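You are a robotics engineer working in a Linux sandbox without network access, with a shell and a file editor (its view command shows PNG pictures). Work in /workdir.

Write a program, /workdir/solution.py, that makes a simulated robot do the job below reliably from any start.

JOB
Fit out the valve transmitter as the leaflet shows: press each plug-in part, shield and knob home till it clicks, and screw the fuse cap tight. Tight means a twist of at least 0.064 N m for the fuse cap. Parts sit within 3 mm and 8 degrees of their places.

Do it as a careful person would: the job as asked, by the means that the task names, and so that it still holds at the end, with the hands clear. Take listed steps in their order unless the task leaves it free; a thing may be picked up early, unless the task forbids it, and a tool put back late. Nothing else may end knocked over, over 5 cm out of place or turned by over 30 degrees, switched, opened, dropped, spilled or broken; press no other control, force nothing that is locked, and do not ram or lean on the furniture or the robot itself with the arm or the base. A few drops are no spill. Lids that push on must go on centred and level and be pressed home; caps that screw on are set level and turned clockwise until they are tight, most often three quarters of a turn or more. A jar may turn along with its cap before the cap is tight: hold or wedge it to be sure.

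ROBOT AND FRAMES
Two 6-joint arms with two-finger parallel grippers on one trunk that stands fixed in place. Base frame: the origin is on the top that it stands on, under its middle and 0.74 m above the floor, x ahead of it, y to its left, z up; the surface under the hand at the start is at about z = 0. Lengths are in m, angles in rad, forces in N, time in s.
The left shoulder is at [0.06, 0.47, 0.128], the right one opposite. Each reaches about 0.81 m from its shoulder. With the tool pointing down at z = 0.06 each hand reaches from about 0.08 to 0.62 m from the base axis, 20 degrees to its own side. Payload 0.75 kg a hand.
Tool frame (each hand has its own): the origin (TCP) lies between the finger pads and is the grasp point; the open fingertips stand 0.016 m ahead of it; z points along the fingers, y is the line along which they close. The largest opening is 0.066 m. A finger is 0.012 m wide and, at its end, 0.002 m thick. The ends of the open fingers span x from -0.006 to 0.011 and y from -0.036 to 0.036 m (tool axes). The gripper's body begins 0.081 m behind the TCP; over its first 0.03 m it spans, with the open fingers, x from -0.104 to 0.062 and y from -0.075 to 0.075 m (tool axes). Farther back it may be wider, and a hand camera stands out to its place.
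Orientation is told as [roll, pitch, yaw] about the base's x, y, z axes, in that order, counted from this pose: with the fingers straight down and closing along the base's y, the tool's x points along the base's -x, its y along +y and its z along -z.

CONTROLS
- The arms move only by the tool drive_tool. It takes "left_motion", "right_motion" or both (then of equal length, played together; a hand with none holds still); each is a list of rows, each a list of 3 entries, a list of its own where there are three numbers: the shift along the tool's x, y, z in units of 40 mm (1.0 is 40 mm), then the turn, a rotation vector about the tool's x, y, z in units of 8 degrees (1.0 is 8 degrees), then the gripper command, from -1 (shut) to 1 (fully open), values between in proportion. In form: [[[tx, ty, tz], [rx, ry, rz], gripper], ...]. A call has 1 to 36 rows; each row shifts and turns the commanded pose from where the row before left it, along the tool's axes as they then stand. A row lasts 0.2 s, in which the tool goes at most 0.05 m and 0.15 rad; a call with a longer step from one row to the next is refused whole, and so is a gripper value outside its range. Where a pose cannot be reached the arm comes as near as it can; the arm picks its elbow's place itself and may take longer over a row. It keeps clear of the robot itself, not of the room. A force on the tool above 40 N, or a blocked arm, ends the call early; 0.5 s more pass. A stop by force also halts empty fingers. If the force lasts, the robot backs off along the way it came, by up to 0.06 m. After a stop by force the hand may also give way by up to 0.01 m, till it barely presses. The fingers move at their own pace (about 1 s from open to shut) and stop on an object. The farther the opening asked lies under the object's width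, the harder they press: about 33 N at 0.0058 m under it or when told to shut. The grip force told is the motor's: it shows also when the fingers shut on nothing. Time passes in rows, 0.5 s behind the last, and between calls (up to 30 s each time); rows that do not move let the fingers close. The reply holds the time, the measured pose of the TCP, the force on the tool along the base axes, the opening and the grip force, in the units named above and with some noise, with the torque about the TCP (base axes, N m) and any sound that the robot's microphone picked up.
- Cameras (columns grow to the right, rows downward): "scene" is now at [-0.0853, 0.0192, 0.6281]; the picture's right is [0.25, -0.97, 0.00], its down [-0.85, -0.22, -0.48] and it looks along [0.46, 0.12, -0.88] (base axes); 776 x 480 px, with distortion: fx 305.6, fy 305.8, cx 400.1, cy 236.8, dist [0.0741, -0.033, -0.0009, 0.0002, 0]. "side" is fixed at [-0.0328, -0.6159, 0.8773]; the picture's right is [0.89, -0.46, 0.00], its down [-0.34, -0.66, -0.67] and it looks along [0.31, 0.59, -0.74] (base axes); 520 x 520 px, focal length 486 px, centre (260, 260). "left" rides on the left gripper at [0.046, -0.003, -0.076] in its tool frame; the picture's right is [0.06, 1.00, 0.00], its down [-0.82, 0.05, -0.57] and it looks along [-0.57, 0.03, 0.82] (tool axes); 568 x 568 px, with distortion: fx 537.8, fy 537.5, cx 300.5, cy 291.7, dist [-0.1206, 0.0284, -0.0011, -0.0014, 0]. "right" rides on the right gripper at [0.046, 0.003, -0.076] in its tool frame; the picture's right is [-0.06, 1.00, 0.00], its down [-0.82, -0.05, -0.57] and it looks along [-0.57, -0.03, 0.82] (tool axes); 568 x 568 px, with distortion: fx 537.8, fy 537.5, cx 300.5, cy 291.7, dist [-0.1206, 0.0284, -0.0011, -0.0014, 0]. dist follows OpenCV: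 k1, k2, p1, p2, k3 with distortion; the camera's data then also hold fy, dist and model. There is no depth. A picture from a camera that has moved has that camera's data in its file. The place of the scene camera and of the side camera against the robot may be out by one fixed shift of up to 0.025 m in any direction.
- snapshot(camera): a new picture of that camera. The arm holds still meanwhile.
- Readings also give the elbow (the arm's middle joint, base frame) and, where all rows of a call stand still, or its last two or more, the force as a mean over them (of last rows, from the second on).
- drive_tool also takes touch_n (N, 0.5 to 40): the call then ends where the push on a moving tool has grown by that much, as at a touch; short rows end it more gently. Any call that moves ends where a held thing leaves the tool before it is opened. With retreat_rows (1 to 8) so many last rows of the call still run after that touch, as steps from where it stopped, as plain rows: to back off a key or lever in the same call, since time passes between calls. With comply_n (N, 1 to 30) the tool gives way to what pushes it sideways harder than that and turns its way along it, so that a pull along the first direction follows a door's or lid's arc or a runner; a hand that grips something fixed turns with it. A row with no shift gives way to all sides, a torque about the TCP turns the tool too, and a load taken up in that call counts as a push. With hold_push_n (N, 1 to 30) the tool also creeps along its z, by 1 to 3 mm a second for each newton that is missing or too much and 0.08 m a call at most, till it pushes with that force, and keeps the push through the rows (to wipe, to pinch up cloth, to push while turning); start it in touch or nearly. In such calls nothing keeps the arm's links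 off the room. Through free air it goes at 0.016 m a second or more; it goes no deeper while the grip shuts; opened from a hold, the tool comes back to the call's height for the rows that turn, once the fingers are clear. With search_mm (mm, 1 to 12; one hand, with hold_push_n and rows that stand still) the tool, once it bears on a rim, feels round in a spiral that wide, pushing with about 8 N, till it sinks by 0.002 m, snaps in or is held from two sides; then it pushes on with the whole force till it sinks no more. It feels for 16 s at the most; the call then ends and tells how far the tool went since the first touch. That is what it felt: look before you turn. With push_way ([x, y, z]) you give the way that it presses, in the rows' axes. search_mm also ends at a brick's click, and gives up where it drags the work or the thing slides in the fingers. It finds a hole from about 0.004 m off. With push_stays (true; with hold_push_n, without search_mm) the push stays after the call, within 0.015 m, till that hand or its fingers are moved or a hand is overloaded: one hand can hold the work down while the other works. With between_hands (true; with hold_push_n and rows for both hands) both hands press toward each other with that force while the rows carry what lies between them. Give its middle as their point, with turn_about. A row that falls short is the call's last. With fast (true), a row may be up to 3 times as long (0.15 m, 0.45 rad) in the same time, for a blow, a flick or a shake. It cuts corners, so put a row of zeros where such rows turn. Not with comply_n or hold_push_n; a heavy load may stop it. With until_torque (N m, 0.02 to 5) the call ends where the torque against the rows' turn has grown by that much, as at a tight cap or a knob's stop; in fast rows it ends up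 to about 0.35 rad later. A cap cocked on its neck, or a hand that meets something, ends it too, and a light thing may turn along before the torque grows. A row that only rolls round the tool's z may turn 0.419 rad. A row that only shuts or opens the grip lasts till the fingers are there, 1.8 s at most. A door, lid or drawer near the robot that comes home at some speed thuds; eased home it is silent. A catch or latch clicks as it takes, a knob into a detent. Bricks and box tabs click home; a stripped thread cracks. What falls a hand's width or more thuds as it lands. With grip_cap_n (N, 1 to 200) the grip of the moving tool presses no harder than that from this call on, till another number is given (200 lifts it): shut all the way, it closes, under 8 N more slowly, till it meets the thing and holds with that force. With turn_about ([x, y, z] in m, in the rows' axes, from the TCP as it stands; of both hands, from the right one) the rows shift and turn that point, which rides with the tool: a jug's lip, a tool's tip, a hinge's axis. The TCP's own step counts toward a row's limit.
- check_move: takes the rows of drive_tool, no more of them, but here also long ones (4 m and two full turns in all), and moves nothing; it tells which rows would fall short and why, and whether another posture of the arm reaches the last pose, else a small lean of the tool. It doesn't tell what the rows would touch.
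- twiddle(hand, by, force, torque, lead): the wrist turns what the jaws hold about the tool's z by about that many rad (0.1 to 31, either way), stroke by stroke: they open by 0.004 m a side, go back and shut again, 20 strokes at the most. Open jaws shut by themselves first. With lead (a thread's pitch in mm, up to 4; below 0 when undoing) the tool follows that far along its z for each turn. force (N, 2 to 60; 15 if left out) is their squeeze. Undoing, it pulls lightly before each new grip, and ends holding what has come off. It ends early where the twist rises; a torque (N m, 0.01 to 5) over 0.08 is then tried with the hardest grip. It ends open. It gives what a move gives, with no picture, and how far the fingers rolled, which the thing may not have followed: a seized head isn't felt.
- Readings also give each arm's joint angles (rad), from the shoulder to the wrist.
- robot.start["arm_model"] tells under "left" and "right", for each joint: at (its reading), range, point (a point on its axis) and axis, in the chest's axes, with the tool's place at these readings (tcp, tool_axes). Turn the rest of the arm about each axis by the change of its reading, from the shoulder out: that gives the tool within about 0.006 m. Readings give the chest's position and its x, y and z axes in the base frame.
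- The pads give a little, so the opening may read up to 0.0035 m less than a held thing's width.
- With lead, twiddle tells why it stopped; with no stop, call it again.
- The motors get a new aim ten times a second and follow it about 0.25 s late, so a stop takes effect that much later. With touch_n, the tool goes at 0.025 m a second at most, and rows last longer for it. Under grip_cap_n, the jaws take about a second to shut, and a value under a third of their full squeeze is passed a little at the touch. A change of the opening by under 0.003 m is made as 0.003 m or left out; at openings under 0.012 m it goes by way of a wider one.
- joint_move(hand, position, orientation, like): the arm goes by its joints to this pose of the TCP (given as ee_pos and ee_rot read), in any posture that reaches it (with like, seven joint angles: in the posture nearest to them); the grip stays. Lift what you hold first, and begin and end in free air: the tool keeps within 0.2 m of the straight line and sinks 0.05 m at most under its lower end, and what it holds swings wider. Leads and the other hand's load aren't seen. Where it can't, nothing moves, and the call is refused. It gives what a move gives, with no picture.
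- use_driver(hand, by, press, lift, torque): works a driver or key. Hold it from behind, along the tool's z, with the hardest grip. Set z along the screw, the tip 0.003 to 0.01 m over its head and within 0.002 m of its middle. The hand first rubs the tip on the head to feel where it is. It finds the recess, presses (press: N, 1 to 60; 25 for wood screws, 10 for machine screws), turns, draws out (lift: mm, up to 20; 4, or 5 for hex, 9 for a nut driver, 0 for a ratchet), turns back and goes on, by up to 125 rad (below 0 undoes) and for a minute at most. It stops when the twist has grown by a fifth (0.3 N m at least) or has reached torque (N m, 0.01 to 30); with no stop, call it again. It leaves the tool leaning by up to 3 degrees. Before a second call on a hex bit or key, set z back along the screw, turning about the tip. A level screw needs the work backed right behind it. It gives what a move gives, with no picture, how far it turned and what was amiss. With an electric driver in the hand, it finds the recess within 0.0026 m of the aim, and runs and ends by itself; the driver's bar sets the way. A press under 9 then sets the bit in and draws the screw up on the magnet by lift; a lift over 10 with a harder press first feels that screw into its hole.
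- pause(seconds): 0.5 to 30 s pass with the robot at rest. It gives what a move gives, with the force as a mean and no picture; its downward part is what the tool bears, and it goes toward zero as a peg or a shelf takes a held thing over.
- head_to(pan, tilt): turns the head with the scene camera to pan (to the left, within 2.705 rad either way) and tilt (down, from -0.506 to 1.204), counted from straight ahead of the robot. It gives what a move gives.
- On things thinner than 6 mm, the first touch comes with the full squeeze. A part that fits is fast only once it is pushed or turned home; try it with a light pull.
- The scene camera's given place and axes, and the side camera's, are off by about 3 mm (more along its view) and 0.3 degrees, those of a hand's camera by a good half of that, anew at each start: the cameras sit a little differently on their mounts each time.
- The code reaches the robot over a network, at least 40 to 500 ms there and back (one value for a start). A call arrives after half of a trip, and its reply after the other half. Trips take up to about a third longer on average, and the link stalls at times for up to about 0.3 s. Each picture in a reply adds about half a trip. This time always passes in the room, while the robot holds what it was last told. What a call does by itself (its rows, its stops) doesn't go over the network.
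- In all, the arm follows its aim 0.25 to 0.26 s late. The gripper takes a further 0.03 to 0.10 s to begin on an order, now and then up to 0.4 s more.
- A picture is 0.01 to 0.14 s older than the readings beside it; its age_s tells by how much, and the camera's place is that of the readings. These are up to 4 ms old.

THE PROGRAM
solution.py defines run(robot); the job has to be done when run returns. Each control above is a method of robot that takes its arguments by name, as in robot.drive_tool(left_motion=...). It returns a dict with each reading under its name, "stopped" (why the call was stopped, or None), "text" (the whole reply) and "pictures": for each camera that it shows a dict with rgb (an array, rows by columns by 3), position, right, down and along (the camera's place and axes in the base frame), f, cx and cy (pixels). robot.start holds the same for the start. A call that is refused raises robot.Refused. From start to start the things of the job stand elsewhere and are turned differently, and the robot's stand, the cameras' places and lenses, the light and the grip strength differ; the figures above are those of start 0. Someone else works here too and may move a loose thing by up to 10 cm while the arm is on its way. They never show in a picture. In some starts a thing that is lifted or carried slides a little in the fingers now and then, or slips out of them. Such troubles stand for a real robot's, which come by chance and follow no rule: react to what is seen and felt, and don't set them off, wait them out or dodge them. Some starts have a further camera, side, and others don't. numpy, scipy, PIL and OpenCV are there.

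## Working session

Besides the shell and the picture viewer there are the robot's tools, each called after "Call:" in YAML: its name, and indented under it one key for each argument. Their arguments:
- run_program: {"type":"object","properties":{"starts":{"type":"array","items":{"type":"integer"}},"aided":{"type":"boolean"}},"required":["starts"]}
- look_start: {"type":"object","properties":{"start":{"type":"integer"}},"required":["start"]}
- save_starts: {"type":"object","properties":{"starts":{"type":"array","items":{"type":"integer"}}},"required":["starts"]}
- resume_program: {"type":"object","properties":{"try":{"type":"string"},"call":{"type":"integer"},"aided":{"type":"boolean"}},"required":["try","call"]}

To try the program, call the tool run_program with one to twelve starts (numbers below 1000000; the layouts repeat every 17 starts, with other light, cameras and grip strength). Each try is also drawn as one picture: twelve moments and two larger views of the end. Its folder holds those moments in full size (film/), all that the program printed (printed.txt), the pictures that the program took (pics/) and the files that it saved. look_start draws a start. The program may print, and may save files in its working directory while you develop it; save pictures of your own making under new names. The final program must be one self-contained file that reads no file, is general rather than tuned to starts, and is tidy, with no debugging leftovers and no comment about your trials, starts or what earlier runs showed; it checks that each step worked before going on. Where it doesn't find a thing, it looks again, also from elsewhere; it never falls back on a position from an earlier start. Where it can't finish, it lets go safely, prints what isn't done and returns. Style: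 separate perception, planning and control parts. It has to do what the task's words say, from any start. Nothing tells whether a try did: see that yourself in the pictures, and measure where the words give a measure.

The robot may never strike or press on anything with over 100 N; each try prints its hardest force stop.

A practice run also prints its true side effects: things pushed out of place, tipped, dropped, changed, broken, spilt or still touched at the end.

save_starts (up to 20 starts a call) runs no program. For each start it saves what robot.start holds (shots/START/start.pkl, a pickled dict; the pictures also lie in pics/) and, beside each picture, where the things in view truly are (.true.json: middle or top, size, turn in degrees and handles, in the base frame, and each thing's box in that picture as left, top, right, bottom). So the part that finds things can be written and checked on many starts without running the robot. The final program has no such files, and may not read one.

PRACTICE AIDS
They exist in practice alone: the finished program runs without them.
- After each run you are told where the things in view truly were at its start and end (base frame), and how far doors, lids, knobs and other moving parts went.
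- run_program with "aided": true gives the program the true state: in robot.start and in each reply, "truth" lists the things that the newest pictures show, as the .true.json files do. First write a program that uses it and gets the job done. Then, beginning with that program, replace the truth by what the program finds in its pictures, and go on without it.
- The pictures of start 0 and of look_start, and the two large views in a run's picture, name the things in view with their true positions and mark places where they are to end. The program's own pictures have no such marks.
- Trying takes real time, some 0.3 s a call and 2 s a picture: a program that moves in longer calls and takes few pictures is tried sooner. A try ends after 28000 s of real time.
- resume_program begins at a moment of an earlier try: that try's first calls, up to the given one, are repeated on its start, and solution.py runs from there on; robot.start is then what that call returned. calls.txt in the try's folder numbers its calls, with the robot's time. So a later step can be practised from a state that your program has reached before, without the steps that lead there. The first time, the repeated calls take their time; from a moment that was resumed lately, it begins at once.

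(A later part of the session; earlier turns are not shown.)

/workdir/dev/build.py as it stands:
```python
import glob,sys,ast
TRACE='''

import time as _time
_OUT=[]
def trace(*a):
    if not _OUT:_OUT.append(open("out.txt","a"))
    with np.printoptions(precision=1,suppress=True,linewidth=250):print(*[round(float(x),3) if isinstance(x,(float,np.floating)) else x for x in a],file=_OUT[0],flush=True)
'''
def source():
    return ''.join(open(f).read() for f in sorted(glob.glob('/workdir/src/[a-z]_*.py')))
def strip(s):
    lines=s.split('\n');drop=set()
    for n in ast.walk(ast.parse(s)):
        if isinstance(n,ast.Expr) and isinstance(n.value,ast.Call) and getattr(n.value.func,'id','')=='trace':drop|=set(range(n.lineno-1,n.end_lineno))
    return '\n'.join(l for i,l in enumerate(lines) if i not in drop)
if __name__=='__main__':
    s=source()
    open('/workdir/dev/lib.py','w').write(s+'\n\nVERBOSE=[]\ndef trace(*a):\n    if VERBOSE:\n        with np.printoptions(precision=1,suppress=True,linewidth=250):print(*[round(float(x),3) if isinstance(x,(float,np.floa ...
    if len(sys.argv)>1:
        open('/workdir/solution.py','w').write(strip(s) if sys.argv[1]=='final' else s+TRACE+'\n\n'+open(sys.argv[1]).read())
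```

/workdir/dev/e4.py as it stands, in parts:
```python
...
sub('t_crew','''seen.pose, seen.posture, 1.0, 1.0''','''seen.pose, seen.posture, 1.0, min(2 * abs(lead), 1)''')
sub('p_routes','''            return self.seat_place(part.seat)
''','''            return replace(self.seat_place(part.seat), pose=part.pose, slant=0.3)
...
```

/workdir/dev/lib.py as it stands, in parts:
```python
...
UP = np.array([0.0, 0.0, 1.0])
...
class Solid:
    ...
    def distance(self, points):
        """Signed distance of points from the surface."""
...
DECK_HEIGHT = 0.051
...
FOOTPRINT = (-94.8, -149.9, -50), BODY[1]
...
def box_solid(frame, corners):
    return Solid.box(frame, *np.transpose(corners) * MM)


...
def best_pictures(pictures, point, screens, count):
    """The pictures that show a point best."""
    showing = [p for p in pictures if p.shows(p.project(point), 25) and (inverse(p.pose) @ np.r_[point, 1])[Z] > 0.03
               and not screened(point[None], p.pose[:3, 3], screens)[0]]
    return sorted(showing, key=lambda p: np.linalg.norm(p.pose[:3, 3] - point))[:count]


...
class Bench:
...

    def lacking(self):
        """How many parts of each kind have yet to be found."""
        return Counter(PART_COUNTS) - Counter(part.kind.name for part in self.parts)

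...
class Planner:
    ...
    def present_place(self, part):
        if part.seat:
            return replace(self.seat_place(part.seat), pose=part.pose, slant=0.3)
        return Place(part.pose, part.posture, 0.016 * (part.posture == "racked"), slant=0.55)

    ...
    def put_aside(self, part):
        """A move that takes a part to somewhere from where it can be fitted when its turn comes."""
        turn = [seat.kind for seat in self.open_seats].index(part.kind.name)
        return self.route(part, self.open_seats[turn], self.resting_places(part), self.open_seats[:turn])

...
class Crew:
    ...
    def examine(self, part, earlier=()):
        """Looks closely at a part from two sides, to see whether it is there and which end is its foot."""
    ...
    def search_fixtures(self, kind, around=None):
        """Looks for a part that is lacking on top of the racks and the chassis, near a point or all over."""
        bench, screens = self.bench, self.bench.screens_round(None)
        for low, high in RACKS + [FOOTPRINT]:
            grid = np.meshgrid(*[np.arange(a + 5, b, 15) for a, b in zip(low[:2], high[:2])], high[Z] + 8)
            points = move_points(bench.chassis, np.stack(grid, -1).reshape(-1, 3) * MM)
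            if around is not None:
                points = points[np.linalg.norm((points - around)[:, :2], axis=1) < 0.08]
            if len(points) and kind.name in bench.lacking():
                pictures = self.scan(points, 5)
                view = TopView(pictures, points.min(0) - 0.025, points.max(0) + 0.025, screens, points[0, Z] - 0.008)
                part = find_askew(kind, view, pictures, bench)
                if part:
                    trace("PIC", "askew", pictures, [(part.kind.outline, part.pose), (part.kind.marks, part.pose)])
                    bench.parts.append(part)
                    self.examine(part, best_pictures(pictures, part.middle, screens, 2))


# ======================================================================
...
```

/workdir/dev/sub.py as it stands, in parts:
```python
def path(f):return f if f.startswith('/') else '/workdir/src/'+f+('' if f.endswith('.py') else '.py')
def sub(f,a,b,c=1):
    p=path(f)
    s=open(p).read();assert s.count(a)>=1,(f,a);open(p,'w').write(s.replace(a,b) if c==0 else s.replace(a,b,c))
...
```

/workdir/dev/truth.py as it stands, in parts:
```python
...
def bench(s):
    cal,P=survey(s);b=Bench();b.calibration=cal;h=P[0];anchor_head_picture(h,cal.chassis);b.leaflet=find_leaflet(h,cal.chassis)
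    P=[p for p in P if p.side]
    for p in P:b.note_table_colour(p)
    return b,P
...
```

```bash
cd /workdir; cat src/i_detect.py
```

```text
# ======================================================================
# Perception: measuring a part
# ======================================================================

VIEW_SLACK = np.array([0.0004] * 3 + [0.002] * 3)
LEAST_EVIDENCE = 0.3
# How far a part may be from where it was last seen: shifts and turns in the base frame.
ON_TABLE = (0.003, 0.003, 0.0008, 0.008, 0.008, 0.04)
IN_RACK = (0.002, 0.002, 0.0008, 0.1, 0.1, 0.06)
ASKEW = (0.003, 0.003, 0.003, 0.12, 0.12, 0.12)
# How well the kinds with faint edges match as a rule.
USUAL_MATCH = {"coil": 0.56, "output valve": 0.54, "cooler": 0.56, "small valve": 0.44, "fuse": 0.45}


def pose_prior(kind, pose, frame, spread):
    """What is known of a part's pose, in its own frame, if it may be off by a spread in another frame."""
    carry = adjoint(inverse(frame) @ pose)
    return carry.T @ np.diag(np.asarray(spread, float) ** -2) @ carry + np.diag([0] * 5 + [1e8 * kind.is_round])


def resting_prior(part):
    spread = ASKEW if part.posture == "racked" else (0.004, 0.004, 0.0008, 0.008, 0.008, 0.1)
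    return pose_prior(part.kind, part.pose, shift(*part.middle), spread)


def fit_views(pictures, outline, guess, prior, widths, screens=(), slack=VIEW_SLACK):
    """Fits one pose to several pictures, each of which may be a little off; gives it and how each picture sees it."""
    own_prior = np.diag(slack ** -2)
    pose, errors = guess, np.zeros((len(pictures), 6))

    def as_seen():
        return [p.pose @ from_vector(error) @ inverse(p.pose) @ pose for p, error in zip(pictures, errors)]

    for width in widths:
        views = []
        for index, (picture, seen) in enumerate(zip(pictures, as_seen())):
            match = EdgeMatch(picture, outline, seen, width * picture.sharpness(seen), screens)
            if match.count >= 8:
                views.append((index, match, adjoint(inverse(seen) @ picture.pose)))
        drift, change, steps = to_vector(inverse(guess) @ pose), np.zeros(6), np.zeros_like(errors)
        for _ in range(3):
            matrix, vector, solvers = prior.copy(), -prior @ drift, []
            for index, match, carry in views:
                information, pull, _ = match.equations(change + carry @ steps[index])
                own = np.linalg.inv(carry.T @ information @ carry + own_prior)
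                own_pull, link = carry.T @ pull - own_prior @ errors[index], information @ carry
                matrix += information - link @ own @ link.T
                vector += pull - link @ own @ own_pull
                solvers.append((index, own, own_pull, link))
            change = np.linalg.solve(matrix, vector)
            for index, own, own_pull, link in solvers:
                steps[index] = own @ (own_pull - link.T @ change)
        pose, errors = pose @ from_vector(change), errors + steps
    return pose, as_seen()


def edge_evidence(picture, outline, pose, screens=()):
    """For each edge point in sight, how clearly the picture has a like edge there, from 0 to 1; and its direction."""
    _, pixels, tangents = edge_samples(picture, outline, pose, screens)
    if not len(pixels):
        return np.zeros(0), np.zeros(0, int)
    normals = np.c_[-tangents[:, 1], tangents[:, 0]]
    grid = np.stack(np.meshgrid(np.arange(-2, 3), (-1.5, 0, 1.5)), -1).reshape(-1, 2)
    patches = sample_image(picture.tones, pixels[:, None] + grid[:, :1] * normals[:, None] + grid[:, 1:] * tangents[:, None])
    patches = patches.reshape(-1, 3, 5, 3)
    across = np.linalg.norm((patches[:, :, 2:] - patches[:, :, :-2]).mean(1), axis=2).max(1) / 2
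    along = np.linalg.norm((patches[:, 2, 1:4] - patches[:, 0, 1:4]).mean(1), axis=1) / 3
    edge = np.maximum(across - 2 * along - 0.4, 0)
    return edge / (edge + 2.5), direction_bins(tangents)


def mean_evidence(picture, outline, pose, screens=()):
    return np.r_[edge_evidence(picture, outline, pose, screens)[0], np.zeros(15)].mean()


def colour_features(rgb):
    red, green, blue = np.moveaxis(np.log(rgb.astype(np.float32) + 4), -1, 0)
    return np.stack([red - green, blue - green, (red + green + blue) / 3], -1)


def colour_match(features, colour):
    return np.exp(-0.25 * (((features - np.float32(colour[0])) / np.float32(colour[1])) ** 2).sum(-1))


def seen_colours(picture, kind, pose, screens):
    """The colour, against the table's, of each coloured stretch of a part; nan where it is out of sight."""
    eye = (inverse(pose) @ picture.pose[:, 3])[:3]
    colours = np.full((len(kind.colours), 3), np.nan)
    for row, (bottom, top, _) in zip(colours, kind.colours):
        grid = np.meshgrid(*[np.linspace(-0.45, 0.45, 3) * half for half in kind.half], np.linspace(bottom, top, 4))
        points = np.stack(grid, -1).reshape(-1, 3) * MM
        if abs(pose[Z, Z]) < 0.7:
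            points[:, :2] += 0.6 * unit(eye[:2]) * kind.half * MM
        world = move_points(pose, points)
        pixels = picture.project(world)
        shows = picture.shows(pixels) & ~screened(world, picture.pose[:3, 3], screens)
        if shows.mean() > 0.6:
            row[:] = np.median(colour_features(sample_image(picture.rgb, pixels[None, shows])[0]), 0) - picture.table
    return colours


def best_pictures(pictures, point, screens, count):
    """The pictures that show a point best."""
    showing = [p for p in pictures if p.shows(p.project(point), 25) and (inverse(p.pose) @ np.r_[point, 1])[Z] > 0.03
               and not screened(point[None], p.pose[:3, 3], screens)[0]]
    return sorted(showing, key=lambda p: np.linalg.norm(p.pose[:3, 3] - point))[:count]


def outline_match(kind, pictures, poses, screens):
    """How well a part's edges are borne out, with those of every direction in every picture having their say."""
    found = [edge_evidence(picture, kind.outline, pose, screens) for picture, pose in zip(pictures, poses)]
    groups = [evidence[ways // 2 == way] for evidence, ways in found for way in range(4) if (ways // 2 == way).sum() >= 3]
    if not groups:
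        return 0.0
    counts = np.array([len(group) for group in groups])
    level = np.exp(np.average(np.log([group.mean() + 0.03 for group in groups]), weights=np.sqrt(counts)))
    return level * counts.sum() / (counts.sum() + 30)


def likeness(kind, pictures, poses, screens):
    """How well a part matches the pictures, each with its own pose of the part; about 1 for a part in plain view."""
    colours = [seen_colours(picture, kind, pose, screens) for picture, pose in zip(pictures, poses)]
    matches = []
    for index, (_, _, colour) in enumerate(kind.colours):
        found = [row[index] for row in colours if not np.isnan(row[index, 0])]
        matches.append(colour_match(np.median(found, 0), colour) if found else 0.4)
    return float(outline_match(kind, pictures, poses, screens) * np.mean(matches) ** 0.5 / USUAL_MATCH.get(kind.name, 0.62))


def appraise(part, pictures, screens, widths=(2.5, 1.6, 1)):
    """Refines the pose of a part on the table, and scores how well it matches."""
    pictures = best_pictures(pictures, part.middle, screens, 5)
    part.pose, seen = fit_views(pictures, part.kind.outline, part.pose, resting_prior(part), widths, screens)
    part.score = likeness(part.kind, pictures, seen, screens)
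    return part


def slid_to(part, pose):
    """Where a part comes by sliding and turning on the table, as near to a pose as that goes."""
    middle = shift(*part.middle)
    change = to_vector(inverse(middle) @ pose @ inverse(part.pose) @ middle)
    return middle @ shift(*change[:2]) @ spin(Z, change[5]) @ inverse(middle) @ part.pose


def slid_guesses(picture, part, screens, reach=0.012, count=3):
    """The likeliest poses of a part that may have slid and turned on the table."""
    maps, middle = edge_maps(picture, 3), shift(*part.middle)
    steps = np.arange(-reach, reach + 1e-6, 0.001)
    slides = np.stack(np.meshgrid(steps, steps, 0), -1).reshape(-1, 3)
    guesses = []
    for turn in [0] if part.kind.is_round and part.is_upright else np.arange(-32, 33, 4) * DEG:
        guess = middle @ spin(Z, turn) @ inverse(middle) @ part.pose
        points, _, tangents = edge_samples(picture, part.kind.outline, guess, screens)
        pixels = picture.project(move_points(guess, points) + slides[:, None])
        cells = (np.clip(pixels, 0, picture.size - 3) / 3).astype(int)
        found = np.where(picture.shows(pixels), maps[direction_bins(tangents), cells[..., 1], cells[..., 0]], 0.15)
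        scores = found.sum(1) / (len(points) + 20)
        guesses.append((scores.max(), shift(*slides[scores.argmax()]) @ guess))
    return [guess for _, guess in sorted(guesses, key=lambda pair: -pair[0])[:count]]


def track(picture, part, screens):
    """Measures a part near where it is expected, unless it has clearly slid; gives its pose and edge evidence."""
    kind, middle, results = part.kind, shift(*part.middle), []
    for index, guess in enumerate([part.pose] + slid_guesses(picture, part, screens)):
        prior = pose_prior(kind, guess, middle, IN_RACK if part.posture == "racked" else ON_TABLE)
        widths = (2, 1.4, 1) if index else (4, 3, 2, 1.4, 1)
        seen = fit_views([picture], kind.outline, guess, prior, widths, screens)[1][0]
        evidence = mean_evidence(picture, kind.outline, seen, screens)
        results.append((evidence - 0.06 * bool(index), seen, evidence))
    trace("   track", np.array([r[2] for r in results]) * 100, [to_vector(inverse(middle) @ r[1] @ inverse(part.pose) @ middle)[[0, 1, 5]] * (1e3, 1e3, 57) for r in results])
    return max(results, key=lambda result: result[0])[1:]


def relocate(part, pictures, screens):
    """A part as it best matches close pictures, in which it may be some way from where it was thought to be."""
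    guesses = [part.pose] + [slid_to(part, track(picture, part, screens)[0]) for picture in pictures]
    return max((appraise(replace(part, pose=guess), pictures, screens) for guess in guesses), key=lambda seen: seen.score)


# ======================================================================
# Perception: finding parts on the table
# ======================================================================

CELL = 0.0015
LEAST_SCORE, SURE_SCORE = 0.45, 0.72
LEVELS = np.array([0, 5, 10, 15, 20, 30, 38]) * MM


class TopView:
    """Edges and colours of many pictures, laid together on level planes over a patch of the table or of a fixture."""

    def __init__(self, pictures, low, high, screens, floor=0.0):
        self.x, self.y = np.meshgrid(*[np.arange(a, b, CELL) for a, b in zip(low[:2], high[:2])])
        self.floor, self.edges, self.colours = floor, [], []
        for height in floor + LEVELS:
            edges, colours = np.zeros((8,) + self.x.shape, np.float32), np.zeros(self.x.shape + (3,), np.float32)
            weights = np.full(self.x.shape, 1e-3, np.float32)
            for picture in pictures:
                window, pixels, weight = self.coverage(picture, height, screens)
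                if window is not None:
                    edges[(slice(None),) + window] += weight * oriented_edges(sample_image(picture.tones, pixels))
                    features = colour_features(sample_image(picture.rgb, pixels)) - picture.table
                    colours[window] += weight[..., None] * features
                    weights[window] += weight
            self.edges.append((255 * edges / (weights + 0.25)).round().astype(np.uint8))
            self.colours.append(colours / weights[..., None])

    def points(self, height):
        return np.stack(np.broadcast_arrays(self.x, self.y, height), -1)

    def coverage(self, picture, height, screens):
        """The cells that a picture shows at a height: their window, their pixels and how well they are seen."""
        coarse, eye = np.stack(np.broadcast_arrays(self.x[::4, ::4], self.y[::4, ::4], height), -1), picture.pose[:3, 3]
        steep = unit(eye - coarse)[..., Z]
        shows = picture.shows(picture.project(coarse)) & (steep > 0.6) & ((coarse - eye) @ picture.pose[:3, Z] > 0.03)
        shows[shows] = ~screened(coarse[shows], eye, screens)
        if not shows.any():
            return None, None, None
        rows, columns = np.nonzero(shows)
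        window = np.s_[4 * rows.min():4 * rows.max() + 1, 4 * columns.min():4 * columns.max() + 1]
        pixels = picture.project(np.stack(np.broadcast_arrays(self.x[window], self.y[window], height), -1))
        weight = np.kron(shows * steep ** 4, np.ones((4, 4)))[window] * picture.shows(pixels)
        return window, pixels, cv2.erode(weight.astype(np.float32), np.ones((3, 3)))

    def summed(self, maps, offsets):
        """For each cell, the mean of what the maps hold at the offsets from it."""
        total = np.zeros(self.x.shape, np.float32)
        rows, columns = total.shape
        for image, (dx, dy) in zip(maps, np.round(offsets / CELL).astype(int)):
            total[max(-dy, 0):rows - max(dy, 0), max(-dx, 0):columns - max(dx, 0)] += \
                image[max(dy, 0):rows + min(dy, 0), max(dx, 0):columns + min(dx, 0)]
        return total / len(offsets)

    def scores(self, kind, pose, tints):
        """How much each cell looks like the middle of a part in this pose."""
        points, directions = kind.outline.seen_from((inverse(pose) @ (0, 0, 5, 1))[:3])
        points, directions = move_points(pose, points), directions @ pose[:3, :3].T
        kept = np.flatnonzero(np.abs(directions[:, Z]) < 0.8)
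        kept = kept[::max(len(kept) // 45, 1)]
        levels, ways = np.abs(points[kept, Z:] - LEVELS).argmin(1), direction_bins(directions[kept, :2])
        edge = self.summed([self.edges[level][way] for level, way in zip(levels, ways)], points[kept, :2]) / 255
        spots = [(tint, (pose @ (0, 0, z * MM, 1))[:2]) for tint, (bottom, top, _) in zip(tints, kind.colours)
                 for z in np.linspace(bottom, top, 3)]
        tint = self.summed([image for image, _ in spots], np.array([offset for _, offset in spots]))
        return edge * np.sqrt(tint + 0.05)

    def candidates(self, kind, posture, rest, is_open, count):
        """The likeliest of the open cells for a part that rests in a given pose, turned any way about the upright."""
        upright = abs(rest[Z, Z])
        top = (rest @ (0, 0, kind.height / 2 * MM, 1))[Z] + upright * kind.height / 2 * MM
        level = np.abs(top + (np.abs(rest[Z, :2]) @ np.subtract(kind.half, 2)) * MM - LEVELS).argmin()
        tints = [cv2.blur(colour_match(self.colours[level], colour), (3, 3)) for _, _, colour in kind.colours]
        turns = [0.0] if upright > 0.99 and kind.is_round else np.arange(0, 360, 6 if kind.height > 55 else 10) * DEG
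        best, best_turn = np.zeros(self.x.shape, np.float32), np.zeros(self.x.shape)
        for turn in turns:
            scores = self.scores(kind, spin(Z, turn) @ rest, tints) * is_open
            best_turn[scores > best] = turn
            best = np.maximum(best, scores)
        found = []
        for _ in range(count):
            cell = np.unravel_index(best.argmax(), best.shape)
            pose = shift(self.x[cell], self.y[cell], self.floor) @ spin(Z, best_turn[cell]) @ rest
            found.append(Part(kind, pose, posture, float(best[cell])))
            best[np.hypot(self.x - self.x[cell], self.y - self.y[cell]) < 0.012] = 0
        return found

    def clear_of(self, parts):
        """Which cells are not taken up by any of the parts."""
        clear = np.ones(self.x.shape, bool)
        for part in parts:
            clear &= part.solids()[0].distance(self.points(part.middle[Z])) > 0.003
        return clear


def marks_evidence(pictures, kind, pose, screens):
    """The summed evidence for a part's one-ended details, and the number of points that it rests on."""
    prior = pose_prior(kind, pose, pose, [0.001] * 3 + [0.01] * 3)
    seen = fit_views(pictures, kind.outline, pose, prior, (1.2, 0.8), screens)[1]
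    evidence = np.concatenate([edge_evidence(p, kind.marks, view, screens)[0] for p, view in zip(pictures, seen)])
    return evidence.sum(), len(evidence)


def way_round_merit(part, pictures, screens):
    """A part's score, raised by the one-ended details that are seen and lowered by those that should be but are not."""
    near = best_pictures(pictures, part.middle, screens, 5)
    if part.kind.marks is None or not near:
        return part.score / 2 - 0.1 * (part.posture == "upside down")
    total, count = marks_evidence(near, part.kind, part.pose, screens)
    return part.score / 2 + (total - 0.14 * count) / (count + 10)


def turned_round(part):
    """The part end for end, about the middle of its body and, if it lies, about that of its whole length."""
    kind, upright = part.kind, part.is_upright
    posture = {"standing": "upside down", "upside down": "standing"}.get(part.posture, part.posture)
    turn = spin(X if upright else int(np.abs(part.pose[Z, :2]).argmax()), np.pi)
    return [Part(kind, part.pose @ shift(z=length * MM) @ turn, posture)
            for length in {kind.height, kind.height - kind.pins * (not upright)}]


def right_way_round(part, pictures, screens):
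    """Of a part and the same part turned end for end, the one that matches better, and by how much."""
    given = appraise(Part(part.kind, part.pose, part.posture), pictures, screens)
    turned = max((appraise(other, pictures, screens) for other in turned_round(part)), key=lambda other: other.score)
    lead = way_round_merit(given, pictures, screens) - way_round_merit(turned, pictures, screens)
    trace("   way round", part.kind.name, lead, given.score, turned.score)
    return given if lead > 0 else turned, lead


def find_parts(view, pictures, bench, any_posture):
    """Looks for the parts that are lacking on the bench, the biggest first."""
    found, known, lacking, screens = [], bench.parts, bench.lacking(), bench.screens()
    is_open = bench.is_open(view.points(0.005)) & view.clear_of(known)
    for kind in sorted((KINDS[name] for name in lacking), key=lambda k: -k.bulk):
        postures = postures_of(kind) if any_posture else postures_of(kind)[:1]
        count = lacking[kind.name] + (6 if kind.bulk < 1500 else 2)
        candidates = [appraise(candidate, pictures, screens) for posture in postures
                      for candidate in view.candidates(kind, posture, resting_pose(kind, posture), is_open, count)]
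        chosen = []
        for part in sorted(candidates, key=lambda candidate: 0.1 * (candidate.posture != postures[0]) - candidate.score):
            clashes = any(part.overlaps(other) for other in known + found + chosen) or bench.is_phantom(part)
            if part.score > LEAST_SCORE and not clashes and len(chosen) < lacking[kind.name]:
                if part.posture != "standing" or kind.lies:
                    part, lead = right_way_round(part, pictures, screens)
                    part.certainty = min(abs(lead), 0.9) * (kind.name != "shield")
                chosen.append(part)
        is_open &= view.clear_of(chosen)
        found += chosen
    return found


def find_near(part, pictures, bench):
    """The best match for a part in close pictures, anywhere on the table near where it was thought to be."""
    kind, view = part.kind, TopView(pictures, part.middle - 0.07, part.middle + 0.07, bench.screens())
    is_open = bench.is_open(view.points(0.005)) & view.clear_of(other for other in bench.parts if other is not part)
    return max((appraise(candidate, pictures, bench.screens_round(part)) for posture in postures_of(kind)
                for candidate in view.candidates(kind, posture, resting_pose(kind, posture), is_open, 2)), key=lambda seen: seen.score)


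def find_askew(kind, view, pictures, bench):
    """The best match for a part that has come to lie on a fixture, where it may lean any way; None if there is none."""
    screens, solids, candidates = bench.screens_round(None), bench.solids(), []
    rolls = [0] if kind.half[X] == kind.half[Y] else [0, np.pi / 2]
    for height in np.arange(4, 30, 5) * MM:
        points = view.points(view.floor + height)
        is_open = np.all([solid.distance(points) > 0.6 * min(kind.half) * MM for solid in solids], axis=0)
        for tilt, roll in itertools.product(np.arange(0, 181, 15) * DEG, rolls):
            rest = shift(z=height) @ spin(Y, tilt) @ spin(Z, roll) @ shift(z=-kind.height / 2 * MM)
            candidates += view.candidates(kind, "racked", rest, is_open, 2) if is_open.any() else []
    candidates = sorted(candidates, key=lambda candidate: -candidate.score)[:60]
    seen = [appraise(candidate, pictures, screens, (3.5, 2.5, 1.6, 1)) for candidate in candidates]
    seen = [part for part in seen if not bench.is_phantom(part) and not any(part.overlaps(other) for other in bench.parts)]
    best = max(seen, key=lambda part: part.score, default=None)
    trace("   askew", kind.name, sorted(round(part.score, 2) for part in seen)[-5:])
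    return right_way_round(best, pictures, screens)[0] if best and best.score > LEAST_SCORE else None
```

```bash
cd /workdir; grep -n "FOOTPRINT\|^RACKS\|def box_solid" -A1 src/d_chassis.py | head -30; cat dev/job.py; cat dev/dg.sh; cat dev/sub.py
```

```text
10:FOOTPRINT = (-94.8, -149.9, -50), BODY[1]
11-TRANSFORMER = (29.7, 63, -2), (74.8, 136.6, 60)
--
56:RACKS = [((-72, 180, -50), (72, 330, -28.5)), ((-87, -360, -50), (17, -180, -33))]
57-# The racks' holes for each kind of part: x, y, height of the rim.
--
70:def box_solid(frame, corners):
71-    return Solid.box(frame, *np.transpose(corners) * MM)
--
75:    boxes = [FOOTPRINT, TRANSFORMER, TRANSFORMER_BELLS, *RACKS, *WALLS]
76-    boxes += [((x - half_x - wall, y - half_y - wall, 0), (x + half_x + wall, y + half_y + wall, height))
--
103:BULK_OUTLINE = screen_outline([FOOTPRINT, TRANSFORMER, TRANSFORMER_BELLS, *RACKS])
import sys,pickle,os,traceback;sys.path.insert(0,'/workdir/dev')
_N=[0,0,None];_T=[None];_run=run;_t0=_time.process_time()
class _Rec:
    def __init__(s,robot):s.r=robot;s.Refused=robot.Refused;s.start=robot.start
    def __getattr__(s,n):
        f=getattr(s.r,n)
        def g(**kw):
            _N[0]+=1;r=f(**kw);_N[2]=r.get('time',_N[2]);_T[0]=r.get('truth',_T[0]);return r
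        return g
_trace=trace
def _pack(p):return dict(jpg=cv2.imencode('.png',p.rgb)[1] if False else None,n=p.n,pose=p.pose,side=p.side,read_q=p.read_q,opening=p.opening,table=p.table,lens=p.lens,dist=p.distortion)
_init=Picture.__init__
def _pinit(s,*a,**k):_init(s,*a,**k);s.n=_N[0]
Picture.__init__=_pinit
def trace(*a):
    if a[0]=='PIC':
        for p in a[2]:
            im=(255*(p.rgb/255)**0.7).astype('u1');im[p.blocked]=im[p.blocked]//2+np.array([0,0,60],'u1')
            for (o,W),col in zip(a[3],((0,255,0),(255,0,255),(255,255,0))):
                if o is not None:
                    for u in edge_samples(p,o,W)[1]:cv2.circle(im,tuple(np.round(u*16).astype(int)),14,col,-1,cv2.LINE_AA,4)
            cv2.imwrite('o%04d_%s.jpg'%(p.n,a[1]),im[...,::-1])
            if a[1] in('ref','held','pre') and _T[0]:
                t=_truth(KINDS[_N[1]],a[3][0][1])
                if t:_trace('   TRUE',a[1],'#%d'%p.n,t[0]*1e3,t[1:],np.degrees(np.arccos(a[3][0][1][2,2])))
            pickle.dump((_pack(p),a[1],[W for _,W in a[3]],_N[1],_T[0]),open('pics.pkl','ab'))
    elif a[0]=='NO MOVE':
        _trace(*a);_N.append(0)
        if len(_N)>4 and _J:raise Trouble('dev abort')
    elif a[0]=='HEARD':
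        if a[1]:_trace('   HEARD',*a[1])
    elif a[0]=='MOVE':
        m=a[1];g=m.grasp;_N[1]=m.part.kind.name
        _trace('MOVE #%d t=%s'%(_N[0],_N[2]),m.part.kind.name,m.part.posture,m.part.middle*1e3,m.side,'tau',int(round(np.degrees(np.arctan2(g[2,0],-g[2,2])))),g[:3,3]*1e3,'->',m.place.posture,m.end.pose[:3,3]*1e3,'cost',m.cost,m.start.opening*1e3,m.end.opening*1e3,'cpu %.0f'%(_time.process_time()-_t0))
    elif a[0]=='STEP':
        j=a[1];b=j.bench;c=b.calibration;O=j.planner.open_seats;n=19-len(O);_N[1]=O[0].kind;_trace('STEP',n,O[0].kind,'#%d'%_N[0],'clicks',j.crew.unexplained_clicks())
        pickle.dump(dict(call=_N[0],n=n,mounts=c.given_mounts,first=c.first_chassis,numbers=c.numbers,leaflet=b.leaflet,table=b.table_colours,parts=[(p.kind.name,p.pose,p.posture,p.score,p.certainty) for p in b.parts],arms={s:(r.lags,r.lag_doubt,r.aim,r.grip) for s,r in j.crew.arms.items()}),open('state%d.pkl'%n,'wb'))
    else:
        _trace(*a)
        if 0 and _J and _T[0] and a[0].strip() in('sink','press','hover','OUTCOME','let go') and 'crystal' in _N[1]:
            _J[0].crew.robot.snapshot(camera='scene');T=_T[0];T=T['things'] if isinstance(T,dict) else T
            _trace('      truth',[(t['centre'],t.get('tilt'),t['yaw']) for t in T if t['name']==_N[1]])
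_J=[]
def restore(j,robot,path):
    d=pickle.load(open('/workdir/runs/'+path,'rb'));b=j.bench;_N[0]=d['call'];_J.append(j)
    b.calibration=Calibration(d['mounts'],d['first']);b.calibration.adopt(d['numbers']);b.leaflet=d['leaflet'];b.table_colours=d['table'];b.surveyed=True
    b.parts=[Part(KINDS[p[0]],*p[1:]) for p in d['parts']]
    for p in b.parts:
        p.score=1
        if p.kind.name=='fuse' and p.posture!='fitted':p.certainty=0
    O=j.planner.open_seats;j.all=list(O)
    for p in b.parts:
        if p.posture=='fitted':
            p.seat=min((s for s in O if s.kind==p.kind.name),key=lambda s:np.linalg.norm((s.pose(b.chassis)-p.pose)[:3,3]));O.remove(p.seat);j.crew.arms['left'].clicks+=p.seat.clicks
    for s,r in j.crew.arms.items():
        r.lags,r.lag_doubt,r.aim,r.grip=d['arms'][s];r.offsets=b.calibration.offsets[s];r.kinematics=b.calibration.kinematics[s];j.crew.snap(s)
def run(robot):
    robot=_Rec(robot);R=open('/workdir/dev/resume.txt').read().split() if os.path.exists('/workdir/dev/resume.txt') else []
    if R:
        Job.survey=lambda j:restore(j,robot,R[0])
        if len(R)>1:
            global MOST_MOVES;MOST_MOVES=4;fo=Job.fit_one
            def fit_one(j,name):
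                try:return fo(j,name)
                except Trouble as t:
                    _trace('GIVE UP',t);p=Part(KINDS[name],np.eye(4),'fitted',seat=j.planner.open_seats[0]);j.bench.parts=[q for q in j.bench.parts if not(q.seat and q.posture!='fitted')];j.bench.last_seen.clear();return p
            Job.fit_one=fit_one;Crew.search=lambda *a,**k:None
            sv=Job.survey
            def survey(j):sv(j);j.planner.open_seats[:]=[j.all[int(i)] for i in R[1:]]
            Job.survey=survey
    try:_run(robot)
    except Exception:_trace(traceback.format_exc());print('CRASH',traceback.format_exc()[-300:])
    _trace('END #%d'%_N[0],_N[2],'rss',__import__('resource').getrusage(0).ru_maxrss//1024,'cpu %.0f'%(_time.process_time()-_t0))

_NAMES={'coil':'tank coil','cooler':'anode cooler','fuse':'cartridge fuse','relay':'antenna relay','shield':'valve shield'}
def _truth(kind,pose):
    T=_T[0]
    if not T:return None
    T=T['things'] if isinstance(T,dict) else T
    c=(pose@(0,0,(kind.height-kind.pins)/2*MM,1))[:3];n=_NAMES.get(kind.name,kind.name)
    L=[t for t in T if n in t['name'] and np.linalg.norm(t['centre']-c)<0.04]
    if not L:return None
    t=min(L,key=lambda t:np.linalg.norm(t['centre']-c));return np.array(t['centre'])-c,t.get('tilt'),t['yaw']
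#!/bin/bash
for d in "$@"; do echo "== $d"; grep -E "STEP|TROUBLE|NO MOVE|DRAG|REFASTEN|ADAPT|^search|OUTCOME (blocked|silent|stopped)|examine|pop|thud|END" $d/out.txt | cut -c1-${W:-110} | awk '/^STEP/{printf "%s ", $2"@"$(NF-2); next}{print}'; done
def path(f):return f if f.startswith('/') else '/workdir/src/'+f+('' if f.endswith('.py') else '.py')
def sub(f,a,b,c=1):
    p=path(f)
    s=open(p).read();assert s.count(a)>=1,(f,a);open(p,'w').write(s.replace(a,b) if c==0 else s.replace(a,b,c))
def cut(f,a,b,new):
    p=path(f);s=open(p).read();i=s.index(a);j=s.index(b,i) if b else len(s);open(p,'w').write(s[:i]+new+s[j:])
```

```bash
cd /workdir; cat > tmp/e.py <<'E'
import sys;sys.path.insert(0,'dev')
from sub import *
sub('k_bench','''    def lacking(self):''','''    def is_on_deck(self, part):
        return box_solid(self.chassis, FOOTPRINT).distance(part.middle * (1, 1, 0) + DECK_HEIGHT / 2 * UP) <= 0

    def lacking(self):''')
sub('p_routes','''            if part.seat:
                return self.put_aside(part)
''','''            if part.seat or self.bench.is_on_deck(part):
                return self.put_aside(part)
''')
sub('t_crew','''                    self.examine(part, best_pictures(pictures, part.middle, screens, 2))
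''','''                    self.examine(part, best_pictures(pictures, part.middle, screens, 2))
                    part.certainty = 0
''')
E
python tmp/e.py; grep -n "def distance" -A10 src/*.py | head -24; python dev/build.py dev/job.py
```

```text
src/a_geometry.py:114:    def distance(self, points):
src/a_geometry.py-115-        """Signed distance of points from the surface."""
src/a_geometry.py-116-        local = np.abs((points - self.pose[:3, 3]) @ self.pose[:3, :3])
src/a_geometry.py-117-        if self.is_round:
src/a_geometry.py-118-            beyond = np.stack([np.hypot(local[..., 0], local[..., 1]), local[..., 2]], -1) - self.half[1:]
src/a_geometry.py-119-        else:
src/a_geometry.py-120-            beyond = local - self.half
src/a_geometry.py-121-        return np.linalg.norm(np.maximum(beyond, 0), axis=-1) + np.minimum(beyond.max(-1), 0) - self.padding
```

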